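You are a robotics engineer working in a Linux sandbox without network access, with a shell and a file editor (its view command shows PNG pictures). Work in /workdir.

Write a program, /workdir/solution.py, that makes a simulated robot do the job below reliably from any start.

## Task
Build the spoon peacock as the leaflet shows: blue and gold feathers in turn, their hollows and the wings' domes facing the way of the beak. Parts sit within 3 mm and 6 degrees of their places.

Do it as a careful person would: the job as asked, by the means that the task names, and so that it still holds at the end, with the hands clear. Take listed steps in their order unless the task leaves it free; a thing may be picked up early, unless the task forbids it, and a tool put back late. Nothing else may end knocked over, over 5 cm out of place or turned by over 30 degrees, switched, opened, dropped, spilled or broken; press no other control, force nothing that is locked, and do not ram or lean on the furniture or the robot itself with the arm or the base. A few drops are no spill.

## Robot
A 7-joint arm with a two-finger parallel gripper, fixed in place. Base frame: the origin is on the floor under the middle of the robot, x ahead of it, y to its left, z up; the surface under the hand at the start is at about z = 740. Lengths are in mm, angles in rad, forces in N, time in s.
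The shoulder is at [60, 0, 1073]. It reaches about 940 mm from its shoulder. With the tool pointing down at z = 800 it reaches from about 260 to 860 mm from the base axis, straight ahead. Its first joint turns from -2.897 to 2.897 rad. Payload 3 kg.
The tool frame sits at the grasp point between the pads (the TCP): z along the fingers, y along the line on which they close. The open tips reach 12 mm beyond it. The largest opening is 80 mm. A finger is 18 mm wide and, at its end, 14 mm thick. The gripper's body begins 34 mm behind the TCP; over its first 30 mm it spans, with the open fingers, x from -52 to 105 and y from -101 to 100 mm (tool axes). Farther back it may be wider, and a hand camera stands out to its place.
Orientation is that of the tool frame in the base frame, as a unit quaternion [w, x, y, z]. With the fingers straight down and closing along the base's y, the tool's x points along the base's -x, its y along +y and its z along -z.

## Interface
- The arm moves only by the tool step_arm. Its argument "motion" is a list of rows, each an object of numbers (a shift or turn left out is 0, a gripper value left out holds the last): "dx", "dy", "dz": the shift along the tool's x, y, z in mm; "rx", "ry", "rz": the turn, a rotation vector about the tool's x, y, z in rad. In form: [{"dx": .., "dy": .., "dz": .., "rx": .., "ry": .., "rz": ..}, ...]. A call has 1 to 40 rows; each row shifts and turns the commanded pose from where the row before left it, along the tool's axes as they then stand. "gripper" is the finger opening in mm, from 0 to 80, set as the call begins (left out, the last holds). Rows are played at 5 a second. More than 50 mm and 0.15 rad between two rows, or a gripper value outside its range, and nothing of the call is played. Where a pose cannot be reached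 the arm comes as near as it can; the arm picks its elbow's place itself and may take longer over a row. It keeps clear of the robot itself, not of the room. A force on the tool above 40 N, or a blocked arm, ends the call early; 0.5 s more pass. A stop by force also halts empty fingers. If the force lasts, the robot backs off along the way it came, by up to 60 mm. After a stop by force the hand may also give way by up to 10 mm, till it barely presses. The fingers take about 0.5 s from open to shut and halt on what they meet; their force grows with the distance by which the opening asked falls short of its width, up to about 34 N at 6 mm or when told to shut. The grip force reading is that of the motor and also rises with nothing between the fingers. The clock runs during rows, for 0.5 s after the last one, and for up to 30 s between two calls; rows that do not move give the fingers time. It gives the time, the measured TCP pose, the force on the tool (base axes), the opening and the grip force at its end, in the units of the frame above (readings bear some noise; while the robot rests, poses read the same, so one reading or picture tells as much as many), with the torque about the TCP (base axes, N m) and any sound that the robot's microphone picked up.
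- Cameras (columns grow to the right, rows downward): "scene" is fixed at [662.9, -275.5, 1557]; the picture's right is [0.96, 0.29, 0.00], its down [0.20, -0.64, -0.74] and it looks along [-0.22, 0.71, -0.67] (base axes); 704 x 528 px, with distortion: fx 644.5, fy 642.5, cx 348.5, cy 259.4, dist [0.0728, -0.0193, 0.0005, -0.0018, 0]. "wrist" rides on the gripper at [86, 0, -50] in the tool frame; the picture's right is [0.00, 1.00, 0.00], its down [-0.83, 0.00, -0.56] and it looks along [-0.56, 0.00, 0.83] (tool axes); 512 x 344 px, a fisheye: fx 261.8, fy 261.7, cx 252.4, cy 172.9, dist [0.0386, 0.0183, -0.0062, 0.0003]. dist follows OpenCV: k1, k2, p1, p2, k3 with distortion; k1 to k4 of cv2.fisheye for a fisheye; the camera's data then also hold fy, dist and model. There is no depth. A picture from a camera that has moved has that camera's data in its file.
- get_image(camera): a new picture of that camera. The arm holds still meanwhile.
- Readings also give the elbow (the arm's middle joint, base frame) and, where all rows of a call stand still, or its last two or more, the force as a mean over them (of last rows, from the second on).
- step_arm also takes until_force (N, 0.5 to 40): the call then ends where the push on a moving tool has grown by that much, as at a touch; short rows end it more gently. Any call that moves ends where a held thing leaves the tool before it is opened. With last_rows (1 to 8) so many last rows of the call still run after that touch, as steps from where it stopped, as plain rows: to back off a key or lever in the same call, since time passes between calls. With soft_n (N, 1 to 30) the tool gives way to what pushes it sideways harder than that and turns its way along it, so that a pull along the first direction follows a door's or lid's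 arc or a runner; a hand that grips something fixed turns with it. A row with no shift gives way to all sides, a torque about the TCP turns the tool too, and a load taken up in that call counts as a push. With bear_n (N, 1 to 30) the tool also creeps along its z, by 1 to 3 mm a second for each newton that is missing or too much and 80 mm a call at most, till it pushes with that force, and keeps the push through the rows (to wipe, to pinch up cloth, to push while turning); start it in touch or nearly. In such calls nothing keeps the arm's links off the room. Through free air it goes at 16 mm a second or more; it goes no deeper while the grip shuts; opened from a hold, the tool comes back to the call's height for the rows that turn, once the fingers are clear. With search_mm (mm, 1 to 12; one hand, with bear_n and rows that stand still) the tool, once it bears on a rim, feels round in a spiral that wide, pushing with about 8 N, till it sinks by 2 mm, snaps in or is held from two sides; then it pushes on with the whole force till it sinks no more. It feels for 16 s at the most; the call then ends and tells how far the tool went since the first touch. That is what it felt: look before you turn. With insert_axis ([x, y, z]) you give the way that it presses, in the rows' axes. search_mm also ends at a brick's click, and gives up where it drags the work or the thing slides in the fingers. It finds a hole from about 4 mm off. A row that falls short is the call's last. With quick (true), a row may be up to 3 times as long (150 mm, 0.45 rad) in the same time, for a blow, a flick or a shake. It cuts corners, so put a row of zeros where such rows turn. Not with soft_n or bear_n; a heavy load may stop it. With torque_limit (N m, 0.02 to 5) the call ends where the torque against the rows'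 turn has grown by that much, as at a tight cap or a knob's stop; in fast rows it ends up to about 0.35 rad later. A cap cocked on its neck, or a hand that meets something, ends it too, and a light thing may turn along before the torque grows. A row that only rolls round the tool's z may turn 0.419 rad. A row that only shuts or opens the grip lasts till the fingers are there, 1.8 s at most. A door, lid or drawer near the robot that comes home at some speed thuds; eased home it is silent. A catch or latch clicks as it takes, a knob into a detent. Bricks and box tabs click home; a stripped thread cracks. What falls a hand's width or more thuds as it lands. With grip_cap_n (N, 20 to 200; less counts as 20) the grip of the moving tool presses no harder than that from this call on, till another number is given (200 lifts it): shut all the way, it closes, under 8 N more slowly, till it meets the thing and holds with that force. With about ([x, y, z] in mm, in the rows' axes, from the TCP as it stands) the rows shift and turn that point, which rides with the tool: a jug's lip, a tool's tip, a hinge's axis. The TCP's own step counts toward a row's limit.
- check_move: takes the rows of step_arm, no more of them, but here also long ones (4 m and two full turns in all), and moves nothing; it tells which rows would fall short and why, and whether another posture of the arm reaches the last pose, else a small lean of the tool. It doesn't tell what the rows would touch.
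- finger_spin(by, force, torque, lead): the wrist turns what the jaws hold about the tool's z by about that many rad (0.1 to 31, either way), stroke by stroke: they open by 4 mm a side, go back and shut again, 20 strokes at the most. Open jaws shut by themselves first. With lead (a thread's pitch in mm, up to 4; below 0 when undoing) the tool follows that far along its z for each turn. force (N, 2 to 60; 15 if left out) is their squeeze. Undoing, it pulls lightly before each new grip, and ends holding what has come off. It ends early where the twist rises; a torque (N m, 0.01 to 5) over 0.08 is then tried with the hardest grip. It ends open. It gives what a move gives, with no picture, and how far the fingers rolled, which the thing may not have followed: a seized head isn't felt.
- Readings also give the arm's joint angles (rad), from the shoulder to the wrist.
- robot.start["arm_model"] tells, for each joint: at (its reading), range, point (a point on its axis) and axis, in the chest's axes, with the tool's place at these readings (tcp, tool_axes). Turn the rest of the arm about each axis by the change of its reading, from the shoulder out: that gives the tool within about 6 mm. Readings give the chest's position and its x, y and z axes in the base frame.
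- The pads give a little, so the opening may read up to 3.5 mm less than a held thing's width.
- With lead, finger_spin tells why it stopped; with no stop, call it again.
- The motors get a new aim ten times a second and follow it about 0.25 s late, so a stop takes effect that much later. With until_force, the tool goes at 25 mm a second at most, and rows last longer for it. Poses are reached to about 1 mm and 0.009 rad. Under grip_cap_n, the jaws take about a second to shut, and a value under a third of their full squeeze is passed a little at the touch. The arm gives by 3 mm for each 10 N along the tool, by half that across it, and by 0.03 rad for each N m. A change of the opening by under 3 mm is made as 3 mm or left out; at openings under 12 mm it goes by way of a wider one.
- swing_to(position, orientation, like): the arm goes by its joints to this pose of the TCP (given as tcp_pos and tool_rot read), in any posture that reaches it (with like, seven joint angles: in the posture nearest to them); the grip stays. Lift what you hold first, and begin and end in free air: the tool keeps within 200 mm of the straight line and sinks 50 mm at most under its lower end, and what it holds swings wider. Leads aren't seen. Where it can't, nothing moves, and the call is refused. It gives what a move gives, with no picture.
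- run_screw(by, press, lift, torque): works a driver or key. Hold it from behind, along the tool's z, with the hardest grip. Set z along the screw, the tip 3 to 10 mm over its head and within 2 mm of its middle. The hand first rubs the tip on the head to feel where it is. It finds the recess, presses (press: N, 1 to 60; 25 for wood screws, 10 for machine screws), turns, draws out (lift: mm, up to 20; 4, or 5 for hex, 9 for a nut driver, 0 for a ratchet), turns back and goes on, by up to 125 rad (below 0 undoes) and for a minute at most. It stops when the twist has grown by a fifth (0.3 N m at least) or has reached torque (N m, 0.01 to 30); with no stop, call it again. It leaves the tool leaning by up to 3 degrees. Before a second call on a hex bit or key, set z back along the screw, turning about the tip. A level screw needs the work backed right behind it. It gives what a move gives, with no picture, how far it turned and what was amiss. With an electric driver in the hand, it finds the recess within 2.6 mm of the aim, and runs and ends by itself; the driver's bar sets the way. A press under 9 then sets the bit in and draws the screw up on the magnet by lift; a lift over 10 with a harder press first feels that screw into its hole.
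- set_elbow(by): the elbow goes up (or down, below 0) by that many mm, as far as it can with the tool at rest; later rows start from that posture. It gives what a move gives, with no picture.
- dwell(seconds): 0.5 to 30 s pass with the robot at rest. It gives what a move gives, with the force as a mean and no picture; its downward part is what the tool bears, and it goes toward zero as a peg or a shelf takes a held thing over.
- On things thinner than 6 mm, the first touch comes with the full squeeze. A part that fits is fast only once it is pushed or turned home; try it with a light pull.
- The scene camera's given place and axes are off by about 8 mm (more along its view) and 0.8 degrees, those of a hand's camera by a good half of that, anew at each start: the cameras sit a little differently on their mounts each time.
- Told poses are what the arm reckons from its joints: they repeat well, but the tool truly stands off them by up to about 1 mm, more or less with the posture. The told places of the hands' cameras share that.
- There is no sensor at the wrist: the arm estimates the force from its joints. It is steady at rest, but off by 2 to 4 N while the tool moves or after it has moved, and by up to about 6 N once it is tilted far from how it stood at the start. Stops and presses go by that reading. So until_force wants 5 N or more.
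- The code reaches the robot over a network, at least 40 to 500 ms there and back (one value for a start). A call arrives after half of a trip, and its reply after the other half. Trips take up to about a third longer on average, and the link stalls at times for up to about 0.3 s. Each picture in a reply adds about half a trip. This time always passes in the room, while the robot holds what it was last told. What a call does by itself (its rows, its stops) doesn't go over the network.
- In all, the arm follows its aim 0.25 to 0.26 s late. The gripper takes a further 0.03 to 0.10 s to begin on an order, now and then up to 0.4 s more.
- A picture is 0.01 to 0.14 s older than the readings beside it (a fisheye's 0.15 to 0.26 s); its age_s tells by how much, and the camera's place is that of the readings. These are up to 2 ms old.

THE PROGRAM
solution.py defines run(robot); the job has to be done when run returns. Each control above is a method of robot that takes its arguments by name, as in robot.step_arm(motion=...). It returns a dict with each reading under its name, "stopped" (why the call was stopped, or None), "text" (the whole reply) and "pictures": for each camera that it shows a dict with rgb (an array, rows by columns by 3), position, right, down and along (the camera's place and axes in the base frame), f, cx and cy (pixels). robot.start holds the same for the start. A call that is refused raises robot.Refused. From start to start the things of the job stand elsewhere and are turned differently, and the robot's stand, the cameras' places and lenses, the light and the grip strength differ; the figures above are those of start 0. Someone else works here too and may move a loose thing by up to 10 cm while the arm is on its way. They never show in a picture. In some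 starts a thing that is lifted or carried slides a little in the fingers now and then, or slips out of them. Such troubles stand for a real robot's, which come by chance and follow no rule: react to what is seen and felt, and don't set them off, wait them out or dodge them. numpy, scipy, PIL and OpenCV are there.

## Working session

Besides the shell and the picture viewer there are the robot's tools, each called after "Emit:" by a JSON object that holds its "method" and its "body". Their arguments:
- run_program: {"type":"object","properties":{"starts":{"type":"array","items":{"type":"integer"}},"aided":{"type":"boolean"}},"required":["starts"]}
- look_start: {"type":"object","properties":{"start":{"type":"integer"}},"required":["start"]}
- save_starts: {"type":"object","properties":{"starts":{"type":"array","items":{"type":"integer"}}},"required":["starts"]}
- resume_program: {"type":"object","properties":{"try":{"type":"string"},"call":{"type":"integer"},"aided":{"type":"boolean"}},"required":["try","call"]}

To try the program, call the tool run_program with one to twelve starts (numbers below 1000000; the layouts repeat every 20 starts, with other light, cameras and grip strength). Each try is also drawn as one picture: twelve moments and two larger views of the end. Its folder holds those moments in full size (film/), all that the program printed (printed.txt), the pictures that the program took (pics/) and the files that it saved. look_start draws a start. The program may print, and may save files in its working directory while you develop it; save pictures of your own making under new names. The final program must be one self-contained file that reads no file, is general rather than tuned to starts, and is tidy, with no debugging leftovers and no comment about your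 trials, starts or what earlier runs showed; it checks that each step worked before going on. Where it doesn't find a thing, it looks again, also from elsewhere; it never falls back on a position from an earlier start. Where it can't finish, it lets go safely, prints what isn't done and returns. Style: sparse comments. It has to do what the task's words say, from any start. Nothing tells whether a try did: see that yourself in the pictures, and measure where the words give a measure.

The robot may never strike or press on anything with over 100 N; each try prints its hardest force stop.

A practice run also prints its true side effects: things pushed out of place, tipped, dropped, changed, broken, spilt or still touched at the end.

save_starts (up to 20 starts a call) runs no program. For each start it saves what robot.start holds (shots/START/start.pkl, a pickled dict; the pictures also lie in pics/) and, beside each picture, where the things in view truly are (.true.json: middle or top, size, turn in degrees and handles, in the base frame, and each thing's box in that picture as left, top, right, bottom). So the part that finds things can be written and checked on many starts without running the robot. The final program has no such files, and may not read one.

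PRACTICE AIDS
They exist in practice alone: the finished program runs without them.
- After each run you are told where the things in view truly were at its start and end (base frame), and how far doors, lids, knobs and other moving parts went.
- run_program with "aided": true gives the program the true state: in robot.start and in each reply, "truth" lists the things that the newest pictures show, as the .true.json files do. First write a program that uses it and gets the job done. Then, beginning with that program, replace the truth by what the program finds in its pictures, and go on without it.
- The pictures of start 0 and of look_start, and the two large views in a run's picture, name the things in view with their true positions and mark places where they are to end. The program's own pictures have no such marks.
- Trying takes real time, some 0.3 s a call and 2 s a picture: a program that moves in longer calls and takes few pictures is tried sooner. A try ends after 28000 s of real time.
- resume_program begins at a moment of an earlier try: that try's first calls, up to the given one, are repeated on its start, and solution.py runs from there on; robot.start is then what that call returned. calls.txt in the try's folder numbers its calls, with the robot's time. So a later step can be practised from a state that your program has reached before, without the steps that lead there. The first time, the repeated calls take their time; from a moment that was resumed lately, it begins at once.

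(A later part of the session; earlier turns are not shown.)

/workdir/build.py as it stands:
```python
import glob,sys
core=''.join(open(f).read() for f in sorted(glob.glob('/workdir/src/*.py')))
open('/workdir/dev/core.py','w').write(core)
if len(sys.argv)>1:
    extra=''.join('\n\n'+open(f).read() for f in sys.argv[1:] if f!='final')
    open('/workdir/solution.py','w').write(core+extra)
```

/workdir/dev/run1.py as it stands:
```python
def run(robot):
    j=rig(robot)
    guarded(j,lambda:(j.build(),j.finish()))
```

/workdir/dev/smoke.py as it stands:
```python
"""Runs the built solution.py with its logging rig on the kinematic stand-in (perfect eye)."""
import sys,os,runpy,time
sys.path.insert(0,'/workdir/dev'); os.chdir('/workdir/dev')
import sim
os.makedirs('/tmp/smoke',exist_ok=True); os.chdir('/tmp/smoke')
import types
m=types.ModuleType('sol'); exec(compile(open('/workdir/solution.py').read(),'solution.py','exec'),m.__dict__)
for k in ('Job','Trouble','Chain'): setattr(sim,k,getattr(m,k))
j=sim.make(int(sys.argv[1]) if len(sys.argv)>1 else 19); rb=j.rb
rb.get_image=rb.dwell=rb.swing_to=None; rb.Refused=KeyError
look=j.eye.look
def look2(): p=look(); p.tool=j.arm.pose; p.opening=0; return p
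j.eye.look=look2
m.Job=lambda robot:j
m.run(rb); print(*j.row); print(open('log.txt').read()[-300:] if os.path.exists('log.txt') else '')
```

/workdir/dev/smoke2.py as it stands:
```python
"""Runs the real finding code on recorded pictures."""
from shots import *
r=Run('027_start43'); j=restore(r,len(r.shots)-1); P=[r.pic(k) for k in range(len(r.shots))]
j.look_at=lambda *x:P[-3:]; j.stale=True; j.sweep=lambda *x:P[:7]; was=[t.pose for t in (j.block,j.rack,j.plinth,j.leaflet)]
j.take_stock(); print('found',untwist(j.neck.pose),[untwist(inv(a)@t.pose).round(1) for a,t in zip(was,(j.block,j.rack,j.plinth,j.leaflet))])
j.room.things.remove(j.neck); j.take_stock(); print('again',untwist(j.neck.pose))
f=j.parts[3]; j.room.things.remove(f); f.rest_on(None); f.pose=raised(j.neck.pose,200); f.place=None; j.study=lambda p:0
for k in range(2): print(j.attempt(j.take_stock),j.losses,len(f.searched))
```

Emit:
{"method": "run_program", "body": {"starts": [330,350,218,338,322,313,214,317,304,326,328,333], "aided": true}}

```text
start 330: the program ran to its end; ended at 1096 s after 556 calls; force stops 1, the hardest at 40 N; side effects: none; picture: runs/036_start330/film.png
truly, at the start (base frame, mm): peacock plinth middle [307.0, 387.0, 780.0], turned -109.0 degrees; tail fan middle [538.0, 209.0, 803.0], turned -46.0 degrees; blue feather middle [217.0, 711.0, 812.0], turned -52.0 degrees; gold feather middle [170.0, 642.0, 812.0], turned -52.0 degrees; blue feather middle [248.0, 672.0, 812.0], turned -52.0 degrees; gold feather middle [201.0, 603.0, 812.0], turned -52.0 degrees; blue feather middle [279.0, 633.0, 812.0], turned -52.0 degrees; gold feather middle [232.0, 563.0, 812.0], turned -52.0 degrees; blue feather middle [310.0, 593.0, 812.0], turned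 -52.0 degrees; leg tube middle [474.0, 181.0, 777.0], turned -46.0 degrees; leg tube middle [509.0, 145.0, 777.0], turned -46.0 degrees; peacock body middle [447.0, 273.0, 795.0], turned -46.0 degrees; wing middle [350.0, 193.0, 785.0], turned -46.0 degrees; wing middle [389.0, 153.0, 785.0], turned -46.0 degrees; peacock neck middle [716.0, 202.0, 747.0], turned 154.0 degrees; crest middle [427.0, 121.0, 769.0], turned -46.0 degrees
truly, at the end (base frame, mm): peacock plinth middle [348.0, 428.0, 780.0], turned -47.0 degrees; tail fan middle [376.0, 453.0, 821.0], turned -47.0 degrees; blue feather middle [320.0, 517.0, 866.0], turned -48.0 degrees; gold feather middle [336.0, 501.0, 889.0], turned -47.0 degrees; blue feather middle [435.0, 392.0, 864.0], turned -47.0 degrees; gold feather middle [421.0, 408.0, 888.0], turned -47.0 degrees; blue feather middle [355.0, 480.0, 904.0], turned -47.0 degrees; gold feather middle [381.0, 456.0, 910.0], turned -47.0 degrees; blue feather middle [402.0, 428.0, 904.0], turned -47.0 degrees; leg tube middle [344.0, 408.0, 785.0], turned -48.0 degrees; peacock body middle [336.0, 416.0, 837.0], turned -47.0 degrees; wing middle [308.0, 455.0, 880.0], turned -49.0 degrees; wing middle [372.0, 385.0, 880.0], turned -45.0 degrees; peacock neck middle [308.0, 391.0, 904.0], turned -47.0 degrees; crest middle [310.0, 394.0, 969.0], turned -47.0 degrees; parts block middle [456.0, 191.0, 765.0], turned -46.0 degrees
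The peacock is built.
seated 15 real 1149 pictures 180

start 350: the program ran to its end; ended at 847 s after 510 calls; force stops 1, the hardest at 40 N; side effects: none; picture: runs/036_start350/film.png
truly, at the start (base frame, mm): peacock plinth middle [307.0, 387.0, 780.0], turned -109.0 degrees; tail fan middle [538.0, 209.0, 803.0], turned -46.0 degrees; blue feather middle [217.0, 711.0, 812.0], turned -52.0 degrees; gold feather middle [170.0, 642.0, 812.0], turned -52.0 degrees; blue feather middle [248.0, 672.0, 812.0], turned -52.0 degrees; gold feather middle [201.0, 603.0, 812.0], turned -52.0 degrees; blue feather middle [279.0, 633.0, 812.0], turned -52.0 degrees; gold feather middle [232.0, 563.0, 812.0], turned -52.0 degrees; blue feather middle [310.0, 593.0, 812.0], turned -52.0 degrees; leg tube middle [474.0, 181.0, 777.0], turned -46.0 degrees; leg tube middle [509.0, 145.0, 777.0], turned -46.0 degrees; peacock body middle [447.0, 273.0, 795.0], turned -46.0 degrees; wing middle [350.0, 193.0, 785.0], turned -46.0 degrees; wing middle [389.0, 153.0, 785.0], turned -46.0 degrees; peacock neck middle [716.0, 202.0, 747.0], turned 154.0 degrees; crest middle [427.0, 121.0, 769.0], turned -46.0 degrees
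truly, at the end (base frame, mm): peacock plinth middle [349.0, 429.0, 780.0], turned -47.0 degrees; tail fan middle [377.0, 455.0, 821.0], turned -47.0 degrees; blue feather middle [321.0, 518.0, 865.0], turned -47.0 degrees; gold feather middle [336.0, 502.0, 889.0], turned -47.0 degrees; blue feather middle [436.0, 394.0, 865.0], turned -47.0 degrees; gold feather middle [421.0, 410.0, 888.0], turned -47.0 degrees; blue feather middle [355.0, 482.0, 904.0], turned -47.0 degrees; gold feather middle [380.0, 457.0, 910.0], turned -47.0 degrees; blue feather middle [402.0, 430.0, 904.0], turned -47.0 degrees; leg tube middle [345.0, 409.0, 785.0], turned -50.0 degrees; peacock body middle [336.0, 417.0, 837.0], turned -47.0 degrees; wing middle [309.0, 457.0, 880.0], turned -49.0 degrees; wing middle [373.0, 386.0, 880.0], turned -45.0 degrees; peacock neck middle [309.0, 392.0, 904.0], turned -47.0 degrees; crest middle [312.0, 394.0, 969.0], turned -47.0 degrees; parts block middle [456.0, 191.0, 765.0], turned -46.0 degrees
The peacock is built.
seated 15 real 956 pictures 171

start 218: the program ran to its end; ended at 897 s after 550 calls; force stops 1, the hardest at 40 N; side effects: none; picture: runs/036_start218/film.png
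truly, at the start (base frame, mm): peacock plinth middle [492.0, 111.0, 780.0], turned -2.0 degrees; tail fan middle [661.0, -192.0, 803.0], turned -87.0 degrees; blue feather middle [474.0, 372.0, 812.0], turned -93.0 degrees; gold feather middle [392.0, 351.0, 812.0], turned -93.0 degrees; blue feather middle [471.0, 322.0, 812.0], turned -93.0 degrees; gold feather middle [389.0, 301.0, 812.0], turned -93.0 degrees; blue feather middle [468.0, 272.0, 812.0], turned -93.0 degrees; gold feather middle [387.0, 251.0, 812.0], turned -93.0 degrees; blue feather middle [465.0, 222.0, 812.0], turned -93.0 degrees; leg tube middle [595.0, -171.0, 777.0], turned -87.0 degrees; leg tube middle [598.0, -221.0, 777.0], turned -87.0 degrees; peacock body middle [635.0, -83.0, 795.0], turned -87.0 degrees; wing middle [509.0, -81.0, 785.0], turned -87.0 degrees; wing middle [512.0, -136.0, 785.0], turned -87.0 degrees; peacock neck middle [399.0, -241.0, 747.0], turned 133.0 degrees; crest middle [520.0, -185.0, 769.0], turned -87.0 degrees
truly, at the end (base frame, mm): peacock plinth middle [593.0, 91.0, 780.0], turned -73.0 degrees; tail fan middle [630.0, 102.0, 821.0], turned -74.0 degrees; blue feather middle [609.0, 184.0, 865.0], turned -73.0 degrees; gold feather middle [615.0, 163.0, 888.0], turned -74.0 degrees; blue feather middle [657.0, 22.0, 865.0], turned -74.0 degrees; gold feather middle [650.0, 42.0, 888.0], turned -74.0 degrees; blue feather middle [623.0, 136.0, 904.0], turned -74.0 degrees; gold feather middle [633.0, 103.0, 910.0], turned -74.0 degrees; blue feather middle [642.0, 69.0, 904.0], turned -74.0 degrees; leg tube middle [574.0, 98.0, 785.0], turned -73.0 degrees; leg tube middle [581.0, 75.0, 785.0], turned -66.0 degrees; peacock body middle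 [577.0, 87.0, 837.0], turned -73.0 degrees; wing middle [571.0, 135.0, 881.0], turned -75.0 degrees; wing middle [596.0, 42.0, 880.0], turned -71.0 degrees; peacock neck middle [541.0, 76.0, 904.0], turned -73.0 degrees; crest middle [543.0, 76.0, 969.0], turned -73.0 degrees
the blue feather seems to have slid in the fingers
the blue feather did not go in
the tube slipped out of the fingers
the neck slipped out of the fingers
The peacock is built.
seated 15 real 993 pictures 183

start 338: the program ran to its end; ended at 873 s after 517 calls; force stops 0; side effects: none; picture: runs/036_start338/film.png
truly, at the start (base frame, mm): peacock plinth middle [492.0, 111.0, 780.0], turned -2.0 degrees; tail fan middle [661.0, -192.0, 803.0], turned -87.0 degrees; blue feather middle [474.0, 371.0, 812.0], turned -93.0 degrees; gold feather middle [393.0, 351.0, 812.0], turned -93.0 degrees; blue feather middle [471.0, 322.0, 812.0], turned -93.0 degrees; gold feather middle [390.0, 301.0, 812.0], turned -93.0 degrees; blue feather middle [468.0, 272.0, 812.0], turned -93.0 degrees; gold feather middle [387.0, 251.0, 812.0], turned -93.0 degrees; blue feather middle [465.0, 222.0, 812.0], turned -93.0 degrees; leg tube middle [595.0, -171.0, 777.0], turned -87.0 degrees; leg tube middle [598.0, -221.0, 777.0], turned -87.0 degrees; peacock body middle [635.0, -84.0, 795.0], turned -87.0 degrees; wing middle [509.0, -81.0, 785.0], turned -87.0 degrees; wing middle [512.0, -136.0, 785.0], turned -87.0 degrees; peacock neck middle [398.0, -241.0, 747.0], turned 133.0 degrees; crest middle [520.0, -186.0, 769.0], turned -87.0 degrees
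truly, at the end (base frame, mm): peacock plinth middle [591.0, 91.0, 780.0], turned -73.0 degrees; tail fan middle [627.0, 101.0, 821.0], turned -73.0 degrees; blue feather middle [605.0, 183.0, 865.0], turned -74.0 degrees; gold feather middle [612.0, 163.0, 888.0], turned -73.0 degrees; blue feather middle [654.0, 21.0, 865.0], turned -73.0 degrees; gold feather middle [648.0, 42.0, 888.0], turned -73.0 degrees; blue feather middle [619.0, 136.0, 904.0], turned -73.0 degrees; gold feather middle [632.0, 103.0, 910.0], turned -73.0 degrees; blue feather middle [639.0, 69.0, 904.0], turned -73.0 degrees; leg tube middle [572.0, 97.0, 785.0], turned -73.0 degrees; peacock body middle [575.0, 86.0, 837.0], turned -73.0 degrees; wing middle [568.0, 134.0, 881.0], turned -75.0 degrees; wing middle [594.0, 42.0, 880.0], turned -71.0 degrees; peacock neck middle [538.0, 75.0, 904.0], turned -73.0 degrees; crest middle [542.0, 76.0, 969.0], turned -73.0 degrees; feather block middle [423.0, 299.0, 750.0], turned -93.0 degrees
The peacock is built.
seated 15 real 913 pictures 171

start 322: the program ran to its end; ended at 955 s after 565 calls; force stops 0; side effects: none; picture: runs/036_start322/film.png
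truly, at the start (base frame, mm): peacock plinth middle [586.0, 64.0, 780.0], turned -98.0 degrees; tail fan middle [568.0, -289.0, 803.0], turned -104.0 degrees; blue feather middle [661.0, 331.0, 812.0], turned -105.0 degrees; gold feather middle [577.0, 327.0, 812.0], turned -105.0 degrees; blue feather middle [648.0, 283.0, 812.0], turned -105.0 degrees; gold feather middle [564.0, 279.0, 812.0], turned -105.0 degrees; blue feather middle [636.0, 235.0, 812.0], turned -105.0 degrees; gold feather middle [552.0, 231.0, 812.0], turned -105.0 degrees; blue feather middle [623.0, 186.0, 812.0], turned -105.0 degrees; leg tube middle [511.0, -248.0, 777.0], turned -104.0 degrees; leg tube middle [499.0, -297.0, 777.0], turned -104.0 degrees; peacock body middle [576.0, -177.0, 795.0], turned -104.0 degrees; wing middle [457.0, -136.0, 785.0], turned -104.0 degrees; wing middle [443.0, -190.0, 785.0], turned -104.0 degrees; peacock neck middle [353.0, 14.0, 747.0], turned -83.0 degrees; crest middle [435.0, -239.0, 769.0], turned -104.0 degrees
truly, at the end (base frame, mm): peacock plinth middle [555.0, 58.0, 780.0], turned -60.0 degrees; tail fan middle [588.0, 77.0, 821.0], turned -60.0 degrees; blue feather middle [547.0, 151.0, 865.0], turned -60.0 degrees; gold feather middle [559.0, 133.0, 888.0], turned -60.0 degrees; blue feather middle [633.0, 5.0, 865.0], turned -60.0 degrees; gold feather middle [621.0, 23.0, 888.0], turned -60.0 degrees; blue feather middle [572.0, 108.0, 904.0], turned -60.0 degrees; gold feather middle [589.0, 82.0, 910.0], turned -60.0 degrees; blue feather middle [607.0, 47.0, 904.0], turned -60.0 degrees; leg tube middle [535.0, 60.0, 785.0], turned -59.0 degrees; peacock body middle [540.0, 49.0, 837.0], turned -60.0 degrees; wing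 middle [522.0, 94.0, 880.0], turned -63.0 degrees; wing middle [569.0, 11.0, 880.0], turned -58.0 degrees; peacock neck middle [508.0, 31.0, 904.0], turned -60.0 degrees; crest middle [510.0, 32.0, 969.0], turned -60.0 degrees
the plinth is not where it was
The peacock is built.
seated 15 real 1020 pictures 184

start 313: the program ran to its end; ended at 942 s after 537 calls; force stops 1, the hardest at 44 N; side effects: none; picture: runs/036_start313/film.png
truly, at the start (base frame, mm): peacock plinth middle [417.0, 340.0, 780.0], turned -91.0 degrees; tail fan middle [731.0, 221.0, 803.0], turned -49.0 degrees; blue feather middle [342.0, 688.0, 812.0], turned -61.0 degrees; gold feather middle [285.0, 627.0, 812.0], turned -61.0 degrees; blue feather middle [367.0, 644.0, 812.0], turned -61.0 degrees; gold feather middle [309.0, 583.0, 812.0], turned -61.0 degrees; blue feather middle [391.0, 601.0, 812.0], turned -61.0 degrees; gold feather middle [334.0, 540.0, 812.0], turned -61.0 degrees; blue feather middle [416.0, 557.0, 812.0], turned -61.0 degrees; leg tube middle [666.0, 196.0, 777.0], turned -49.0 degrees; leg tube middle [699.0, 159.0, 777.0], turned -49.0 degrees; peacock body middle [643.0, 290.0, 795.0], turned -49.0 degrees; wing middle [543.0, 214.0, 785.0], turned -49.0 degrees; wing middle [579.0, 173.0, 785.0], turned -49.0 degrees; peacock neck middle [482.0, 79.0, 747.0], turned 5.0 degrees; crest middle [616.0, 139.0, 769.0], turned -49.0 degrees
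truly, at the end (base frame, mm): peacock plinth middle [399.0, 382.0, 780.0], turned -54.0 degrees; tail fan middle [430.0, 404.0, 821.0], turned -54.0 degrees; blue feather middle [383.0, 475.0, 866.0], turned -54.0 degrees; gold feather middle [396.0, 457.0, 889.0], turned -54.0 degrees; blue feather middle [481.0, 336.0, 864.0], turned -54.0 degrees; gold feather middle [470.0, 355.0, 888.0], turned -54.0 degrees; blue feather middle [411.0, 434.0, 904.0], turned -54.0 degrees; gold feather middle [433.0, 406.0, 910.0], turned -54.0 degrees; blue feather middle [452.0, 376.0, 904.0], turned -54.0 degrees; leg tube middle [393.0, 363.0, 785.0], turned -54.0 degrees; peacock body middle [385.0, 372.0, 837.0], turned -54.0 degrees; wing middle [364.0, 415.0, 880.0], turned -55.0 degrees; wing middle [418.0, 337.0, 880.0], turned -52.0 degrees; peacock neck middle [355.0, 350.0, 904.0], turned -54.0 degrees; crest middle [359.0, 351.0, 969.0], turned -54.0 degrees
The peacock is built.
seated 15 real 977 pictures 176

start 214: the program ran to its end; ended at 1080 s after 538 calls; force stops 1, the hardest at 49 N; side effects: none; picture: runs/036_start214/film.png
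truly, at the start (base frame, mm): peacock plinth middle [407.0, 440.0, 780.0], turned 133.0 degrees; tail fan middle [730.0, 368.0, 803.0], turned -39.0 degrees; blue feather middle [231.0, 716.0, 812.0], turned -36.0 degrees; gold feather middle [205.0, 637.0, 812.0], turned -36.0 degrees; blue feather middle [272.0, 687.0, 812.0], turned -36.0 degrees; gold feather middle [245.0, 608.0, 812.0], turned -36.0 degrees; blue feather middle [312.0, 658.0, 812.0], turned -36.0 degrees; gold feather middle [285.0, 578.0, 812.0], turned -36.0 degrees; blue feather middle [353.0, 628.0, 812.0], turned -36.0 degrees; leg tube middle [670.0, 333.0, 777.0], turned -39.0 degrees; leg tube middle [709.0, 302.0, 777.0], turned -39.0 degrees; peacock body middle [632.0, 422.0, 795.0], turned -39.0 degrees; wing middle [546.0, 330.0, 785.0], turned -39.0 degrees; wing middle [589.0, 296.0, 785.0], turned -39.0 degrees; peacock neck middle [614.0, 134.0, 747.0], turned 110.0 degrees; crest middle [630.0, 268.0, 769.0], turned -39.0 degrees
truly, at the end (base frame, mm): peacock plinth middle [369.0, 440.0, 780.0], turned -32.0 degrees; tail fan middle [389.0, 473.0, 821.0], turned -32.0 degrees; blue feather middle [319.0, 519.0, 866.0], turned -32.0 degrees; gold feather middle [339.0, 509.0, 889.0], turned -32.0 degrees; blue feather middle [463.0, 429.0, 864.0], turned -32.0 degrees; gold feather middle [444.0, 440.0, 888.0], turned -32.0 degrees; blue feather middle [362.0, 494.0, 904.0], turned -32.0 degrees; gold feather middle [393.0, 477.0, 910.0], turned -32.0 degrees; blue feather middle [421.0, 456.0, 904.0], turned -32.0 degrees; peacock body middle [360.0, 426.0, 837.0], turned -32.0 degrees; wing middle [322.0, 456.0, 880.0], turned -34.0 degrees; wing middle [403.0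, 406.0, 880.0], turned -30.0 degrees; peacock neck middle [339.0, 394.0, 904.0], turned -32.0 degrees; crest middle [342.0, 397.0, 969.0], turned -32.0 degrees
The peacock is built.
seated 15 real 1112 pictures 176

start 317: the program ran to its end; ended at 1198 s after 661 calls; force stops 0; side effects: none; picture: runs/036_start317/film.png
truly, at the start (base frame, mm): peacock plinth middle [578.0, 380.0, 780.0], turned 128.0 degrees; tail fan middle [789.0, 152.0, 803.0], turned -53.0 degrees; blue feather middle [330.0, 596.0, 812.0], turned -54.0 degrees; gold feather middle [280.0, 528.0, 812.0], turned -54.0 degrees; blue feather middle [359.0, 556.0, 812.0], turned -54.0 degrees; gold feather middle [310.0, 488.0, 812.0], turned -54.0 degrees; blue feather middle [389.0, 515.0, 812.0], turned -54.0 degrees; gold feather middle [339.0, 448.0, 812.0], turned -54.0 degrees; blue feather middle [419.0, 475.0, 812.0], turned -54.0 degrees; leg tube middle [722.0, 132.0, 777.0], turned -53.0 degrees; leg tube middle [753.0, 93.0, 777.0], turned -53.0 degrees; peacock body middle [706.0, 227.0, 795.0], turned -53.0 degrees; wing middle [601.0, 159.0, 785.0], turned -53.0 degrees; wing middle [634.0, 115.0, 785.0], turned -53.0 degrees; peacock neck middle [785.0, 331.0, 747.0], turned -70.0 degrees; crest middle [668.0, 78.0, 769.0], turned -53.0 degrees
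truly, at the end (base frame, mm): peacock plinth middle [578.0, 379.0, 780.0], turned -49.0 degrees; tail fan middle [607.0, 404.0, 821.0], turned -49.0 degrees; blue feather middle [554.0, 469.0, 866.0], turned -49.0 degrees; gold feather middle [568.0, 453.0, 889.0], turned -49.0 degrees; blue feather middle [664.0, 341.0, 864.0], turned -49.0 degrees; gold feather middle [651.0, 358.0, 888.0], turned -49.0 degrees; blue feather middle [586.0, 431.0, 904.0], turned -49.0 degrees; gold feather middle [611.0, 406.0, 910.0], turned -49.0 degrees; blue feather middle [632.0, 378.0, 904.0], turned -49.0 degrees; leg tube middle [558.0, 377.0, 785.0], turned -21.0 degrees; leg tube middle [573.0, 359.0, 785.0], turned -48.0 degrees; peacock body middle [565.0, 368.0, 837.0], turned -49.0 degrees; wing middle [539.0, 408.0, 881.0], turned -51.0 degrees; wing middle [601.0, 335.0, 880.0], turned -47.0 degrees; peacock neck middle [537.0, 343.0, 904.0], turned -49.0 degrees; crest middle [539.0, 346.0, 969.0], turned -49.0 degrees
the tube slipped out of the fingers
The peacock is built.
seated 15 real 1189 pictures 210

start 304: the program ran to its end; ended at 1499 s after 722 calls; force stops 0; side effects: none; picture: runs/036_start304/film.png
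truly, at the start (base frame, mm): peacock plinth middle [421.0, 546.0, 780.0], turned 17.0 degrees; tail fan middle [678.0, 270.0, 803.0], turned -51.0 degrees; blue feather middle [158.0, 559.0, 812.0], turned -32.0 degrees; gold feather middle [137.0, 478.0, 812.0], turned -32.0 degrees; blue feather middle [201.0, 533.0, 812.0], turned -32.0 degrees; gold feather middle [180.0, 452.0, 812.0], turned -32.0 degrees; blue feather middle [243.0, 507.0, 812.0], turned -32.0 degrees; gold feather middle [223.0, 426.0, 812.0], turned -32.0 degrees; blue feather middle [286.0, 481.0, 812.0], turned -32.0 degrees; leg tube middle [612.0, 248.0, 777.0], turned -51.0 degrees; leg tube middle [643.0, 209.0, 777.0], turned -51.0 degrees; peacock body middle [593.0, 342.0, 795.0], turned -51.0 degrees; wing middle [489.0, 271.0, 785.0], turned -51.0 degrees; wing middle [524.0, 228.0, 785.0], turned -51.0 degrees; peacock neck middle [336.0, 366.0, 747.0], turned -173.0 degrees; crest middle [559.0, 193.0, 769.0], turned -51.0 degrees
truly, at the end (base frame, mm): peacock plinth middle [422.0, 548.0, 780.0], turned -29.0 degrees; tail fan middle [440.0, 581.0, 821.0], turned -29.0 degrees; blue feather middle [367.0, 625.0, 865.0], turned -29.0 degrees; gold feather middle [387.0, 615.0, 888.0], turned -29.0 degrees; blue feather middle [515.0, 541.0, 865.0], turned -29.0 degrees; gold feather middle [497.0, 553.0, 888.0], turned -29.0 degrees; blue feather middle [411.0, 601.0, 904.0], turned -29.0 degrees; gold feather middle [443.0, 586.0, 910.0], turned -29.0 degrees; blue feather middle [473.0, 567.0, 904.0], turned -29.0 degrees; leg tube middle [403.0, 540.0, 785.0], turned -29.0 degrees; leg tube middle [424.0, 528.0, 785.0], turned -29.0 degrees; peacock body middle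 [413.0, 533.0, 837.0], turned -29.0 degrees; wing middle [375.0, 561.0, 880.0], turned -31.0 degrees; wing middle [458.0, 516.0, 881.0], turned -27.0 degrees; peacock neck middle [395.0, 500.0, 904.0], turned -29.0 degrees; crest middle [396.0, 503.0, 969.0], turned -29.0 degrees
the wing seems to have slid in the fingers
the wing is not where it was put
the wing did not go in
The peacock is built.
seated 15 real 1381 pictures 238

start 326: the program ran to its end; ended at 880 s after 543 calls; force stops 1, the hardest at 40 N; side effects: none; picture: runs/036_start326/film.png
truly, at the start (base frame, mm): peacock plinth middle [507.0, 480.0, 780.0], turned 86.0 degrees; tail fan middle [728.0, 308.0, 803.0], turned -22.0 degrees; blue feather middle [195.0, 538.0, 812.0], turned -39.0 degrees; gold feather middle [164.0, 460.0, 812.0], turned -39.0 degrees; blue feather middle [234.0, 506.0, 812.0], turned -39.0 degrees; gold feather middle [203.0, 428.0, 812.0], turned -39.0 degrees; blue feather middle [273.0, 475.0, 812.0], turned -39.0 degrees; gold feather middle [242.0, 397.0, 812.0], turned -39.0 degrees; blue feather middle [312.0, 443.0, 812.0], turned -39.0 degrees; leg tube middle [680.0, 257.0, 777.0], turned -22.0 degrees; leg tube middle [727.0, 239.0, 777.0], turned -22.0 degrees; peacock body middle [618.0, 330.0, 795.0], turned -22.0 degrees; wing middle [562.0, 218.0, 785.0], turned -22.0 degrees; wing middle [614.0, 197.0, 785.0], turned -22.0 degrees; peacock neck middle [388.0, 144.0, 747.0], turned 47.0 degrees; crest middle [662.0, 183.0, 769.0], turned -22.0 degrees
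truly, at the end (base frame, mm): peacock plinth middle [507.0, 481.0, 780.0], turned -54.0 degrees; tail fan middle [538.0, 504.0, 821.0], turned -54.0 degrees; blue feather middle [491.0, 574.0, 865.0], turned -54.0 degrees; gold feather middle [504.0, 557.0, 888.0], turned -54.0 degrees; blue feather middle [589.0, 436.0, 865.0], turned -54.0 degrees; gold feather middle [578.0, 455.0, 888.0], turned -54.0 degrees; blue feather middle [520.0, 534.0, 904.0], turned -54.0 degrees; gold feather middle [543.0, 506.0, 910.0], turned -54.0 degrees; blue feather middle [561.0, 477.0, 904.0], turned -54.0 degrees; leg tube middle [487.0, 481.0, 785.0], turned -55.0 degrees; leg tube middle [502.0, 462.0, 785.0], turned -55.0 degrees; peacock body middle [494.0, 471.0, 837.0], turned -54.0 degrees; wing middle [472.0, 514.0, 881.0], turned -56.0 degrees; wing middle [526.0, 436.0, 880.0], turned -52.0 degrees; peacock neck middle [462.0, 451.0, 904.0], turned -54.0 degrees; crest middle [464.0, 455.0, 969.0], turned -54.0 degrees
The peacock is built.
seated 15 real 938 pictures 184

start 328: the program ran to its end; ended at 1201 s after 600 calls; force stops 0; side effects: none; picture: runs/036_start328/film.png
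truly, at the start (base frame, mm): peacock plinth middle [598.0, 406.0, 780.0], turned -108.0 degrees; tail fan middle [810.0, 235.0, 803.0], turned -53.0 degrees; blue feather middle [397.0, 607.0, 812.0], turned -73.0 degrees; gold feather middle [327.0, 560.0, 812.0], turned -73.0 degrees; blue feather middle [411.0, 559.0, 812.0], turned -73.0 degrees; gold feather middle [342.0, 512.0, 812.0], turned -73.0 degrees; blue feather middle [426.0, 512.0, 812.0], turned -73.0 degrees; gold feather middle [357.0, 464.0, 812.0], turned -73.0 degrees; blue feather middle [440.0, 464.0, 812.0], turned -73.0 degrees; leg tube middle [743.0, 215.0, 777.0], turned -53.0 degrees; leg tube middle [773.0, 176.0, 777.0], turned -53.0 degrees; peacock body middle [728.0, 310.0, 795.0], turned -53.0 degrees; wing middle [622.0, 243.0, 785.0], turned -53.0 degrees; wing middle [655.0, 199.0, 785.0], turned -53.0 degrees; peacock neck middle [533.0, 100.0, 747.0], turned -72.0 degrees; crest middle [689.0, 162.0, 769.0], turned -53.0 degrees
truly, at the end (base frame, mm): peacock plinth middle [599.0, 426.0, 780.0], turned -46.0 degrees; tail fan middle [626.0, 452.0, 821.0], turned -46.0 degrees; blue feather middle [570.0, 515.0, 866.0], turned -46.0 degrees; gold feather middle [585.0, 499.0, 889.0], turned -46.0 degrees; blue feather middle [687.0, 393.0, 864.0], turned -46.0 degrees; gold feather middle [672.0, 408.0, 888.0], turned -46.0 degrees; blue feather middle [604.0, 479.0, 904.0], turned -46.0 degrees; gold feather middle [630.0, 454.0, 910.0], turned -46.0 degrees; blue feather middle [653.0, 428.0, 904.0], turned -46.0 degrees; leg tube middle [578.0, 424.0, 785.0], turned -46.0 degrees; leg tube middle [595.0, 406.0, 785.0], turned -46.0 degrees; peacock body middle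 [586.0, 415.0, 837.0], turned -46.0 degrees; wing middle [557.0, 453.0, 880.0], turned -49.0 degrees; wing middle [623.0, 384.0, 880.0], turned -44.0 degrees; peacock neck middle [559.0, 388.0, 904.0], turned -46.0 degrees; crest middle [561.0, 390.0, 969.0], turned -46.0 degrees
The peacock is built.
seated 15 real 1217 pictures 194

start 333: the program ran to its end; ended at 993 s after 563 calls; force stops 1, the hardest at 40 N; side effects: none; picture: runs/036_start333/film.png
truly, at the start (base frame, mm): peacock plinth middle [417.0, 340.0, 780.0], turned -91.0 degrees; tail fan middle [731.0, 221.0, 803.0], turned -49.0 degrees; blue feather middle [342.0, 688.0, 812.0], turned -61.0 degrees; gold feather middle [285.0, 627.0, 812.0], turned -61.0 degrees; blue feather middle [367.0, 644.0, 812.0], turned -61.0 degrees; gold feather middle [309.0, 583.0, 812.0], turned -61.0 degrees; blue feather middle [391.0, 601.0, 812.0], turned -61.0 degrees; gold feather middle [334.0, 540.0, 812.0], turned -61.0 degrees; blue feather middle [416.0, 557.0, 812.0], turned -61.0 degrees; leg tube middle [666.0, 196.0, 777.0], turned -49.0 degrees; leg tube middle [699.0, 159.0, 777.0], turned -49.0 degrees; peacock body middle [643.0, 290.0, 795.0], turned -49.0 degrees; wing middle [543.0, 214.0, 785.0], turned -49.0 degrees; wing middle [579.0, 173.0, 785.0], turned -49.0 degrees; peacock neck middle [482.0, 79.0, 747.0], turned 5.0 degrees; crest middle [616.0, 139.0, 769.0], turned -49.0 degrees
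truly, at the end (base frame, mm): peacock plinth middle [397.0, 382.0, 780.0], turned -55.0 degrees; tail fan middle [428.0, 404.0, 821.0], turned -55.0 degrees; blue feather middle [382.0, 475.0, 865.0], turned -55.0 degrees; gold feather middle [395.0, 457.0, 888.0], turned -55.0 degrees; blue feather middle [480.0, 336.0, 865.0], turned -55.0 degrees; gold feather middle [466.0, 353.0, 888.0], turned -55.0 degrees; blue feather middle [410.0, 434.0, 904.0], turned -55.0 degrees; gold feather middle [433.0, 407.0, 910.0], turned -55.0 degrees; blue feather middle [451.0, 377.0, 904.0], turned -55.0 degrees; leg tube middle [392.0, 363.0, 785.0], turned -55.0 degrees; peacock body middle [384.0, 372.0, 837.0], turned -55.0 degrees; wing middle [360.0, 414.0, 880.0], turned -57.0 degrees; wing middle [416.0, 336.0, 880.0], turned -52.0 degrees; peacock neck middle [353.0, 350.0, 904.0], turned -55.0 degrees; crest middle [356.0, 352.0, 969.0], turned -54.0 degrees
the blue feather seems to have slid in the fingers
the blue feather did not go in
The peacock is built.
seated 15 real 1044 pictures 187
```

```bash
cd /workdir && ls && python build.py dev/dbg.py dev/run1.py && python build.py && python dev/smoke.py 2>&1 | tail -5; cd dev && python smoke2.py 2>&1 | tail -5; cd .. && python build.py final && wc -l solution.py && python -c "import solution; print('ok')" && grep -n "print(\|open(\|pickle\|truth\|log(" solution.py
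```

```text
build.py
dev
pics
runs
shots
solution.py
solution_033.py.bak
src
src_029
src_030
src_032
src_033
start0
v
pl fa0 fe0 fe0 fe0 fe0 fe0 fe0 fe0 tu1 tu4 bo2 wi0 wi2 ne6>r ne1 cr0
.]
 754.6 c319    fit [168, 169, 170] plinth 0.90 [ 0.  0.  0.  0.  0. -0.] body 0.90 [0. 0. 0. 0. 0. 0.] neck 0.90 [0. 0. 0. 0. 0. 0.]
 754.6 c319    fit [168, 169, 170] plinth 0.90 [ 0.  0.  0.  0.  0. -0.] body 0.90 [0. 0. 0. 0. 0. 0.] neck 0.90 [0. 0. 0. 0. 0. 0.] crest 0.90 [0. 0. 0. 0. 0. 0.]

again [731.38 348.02 743.93  83.74  60.13 -95.17]
the gold feather was not found
False 1 5
the gold feather was not found
False 2 11
2099 solution.py
ok
769:        tints = [np.log(sample(p.rgb, p.project(apply(inv(p.tool @ self.mount), point)) + around) + 8) @ channels
857:            colours = np.log(sample(cv2.GaussianBlur(picture.rgb, (0, 0), cell / 4), pixels) + 8)
904:            white = np.clip(4 * np.log((light + 1) / (1.6 * np.quantile(light, 0.4) + 1)), -1, 1).astype(np.float32)
934:        colours = np.log(sample(cv2.GaussianBlur(picture.rgb, (0, 0), cell / 4), pixels) + 8)
2048:            print(slip)
2054:            print(trouble)
2089:        print("Not in place: " + ", ".join(missing) if missing else "The peacock is built.")
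2097:        print("a call was refused:", refusal)
```

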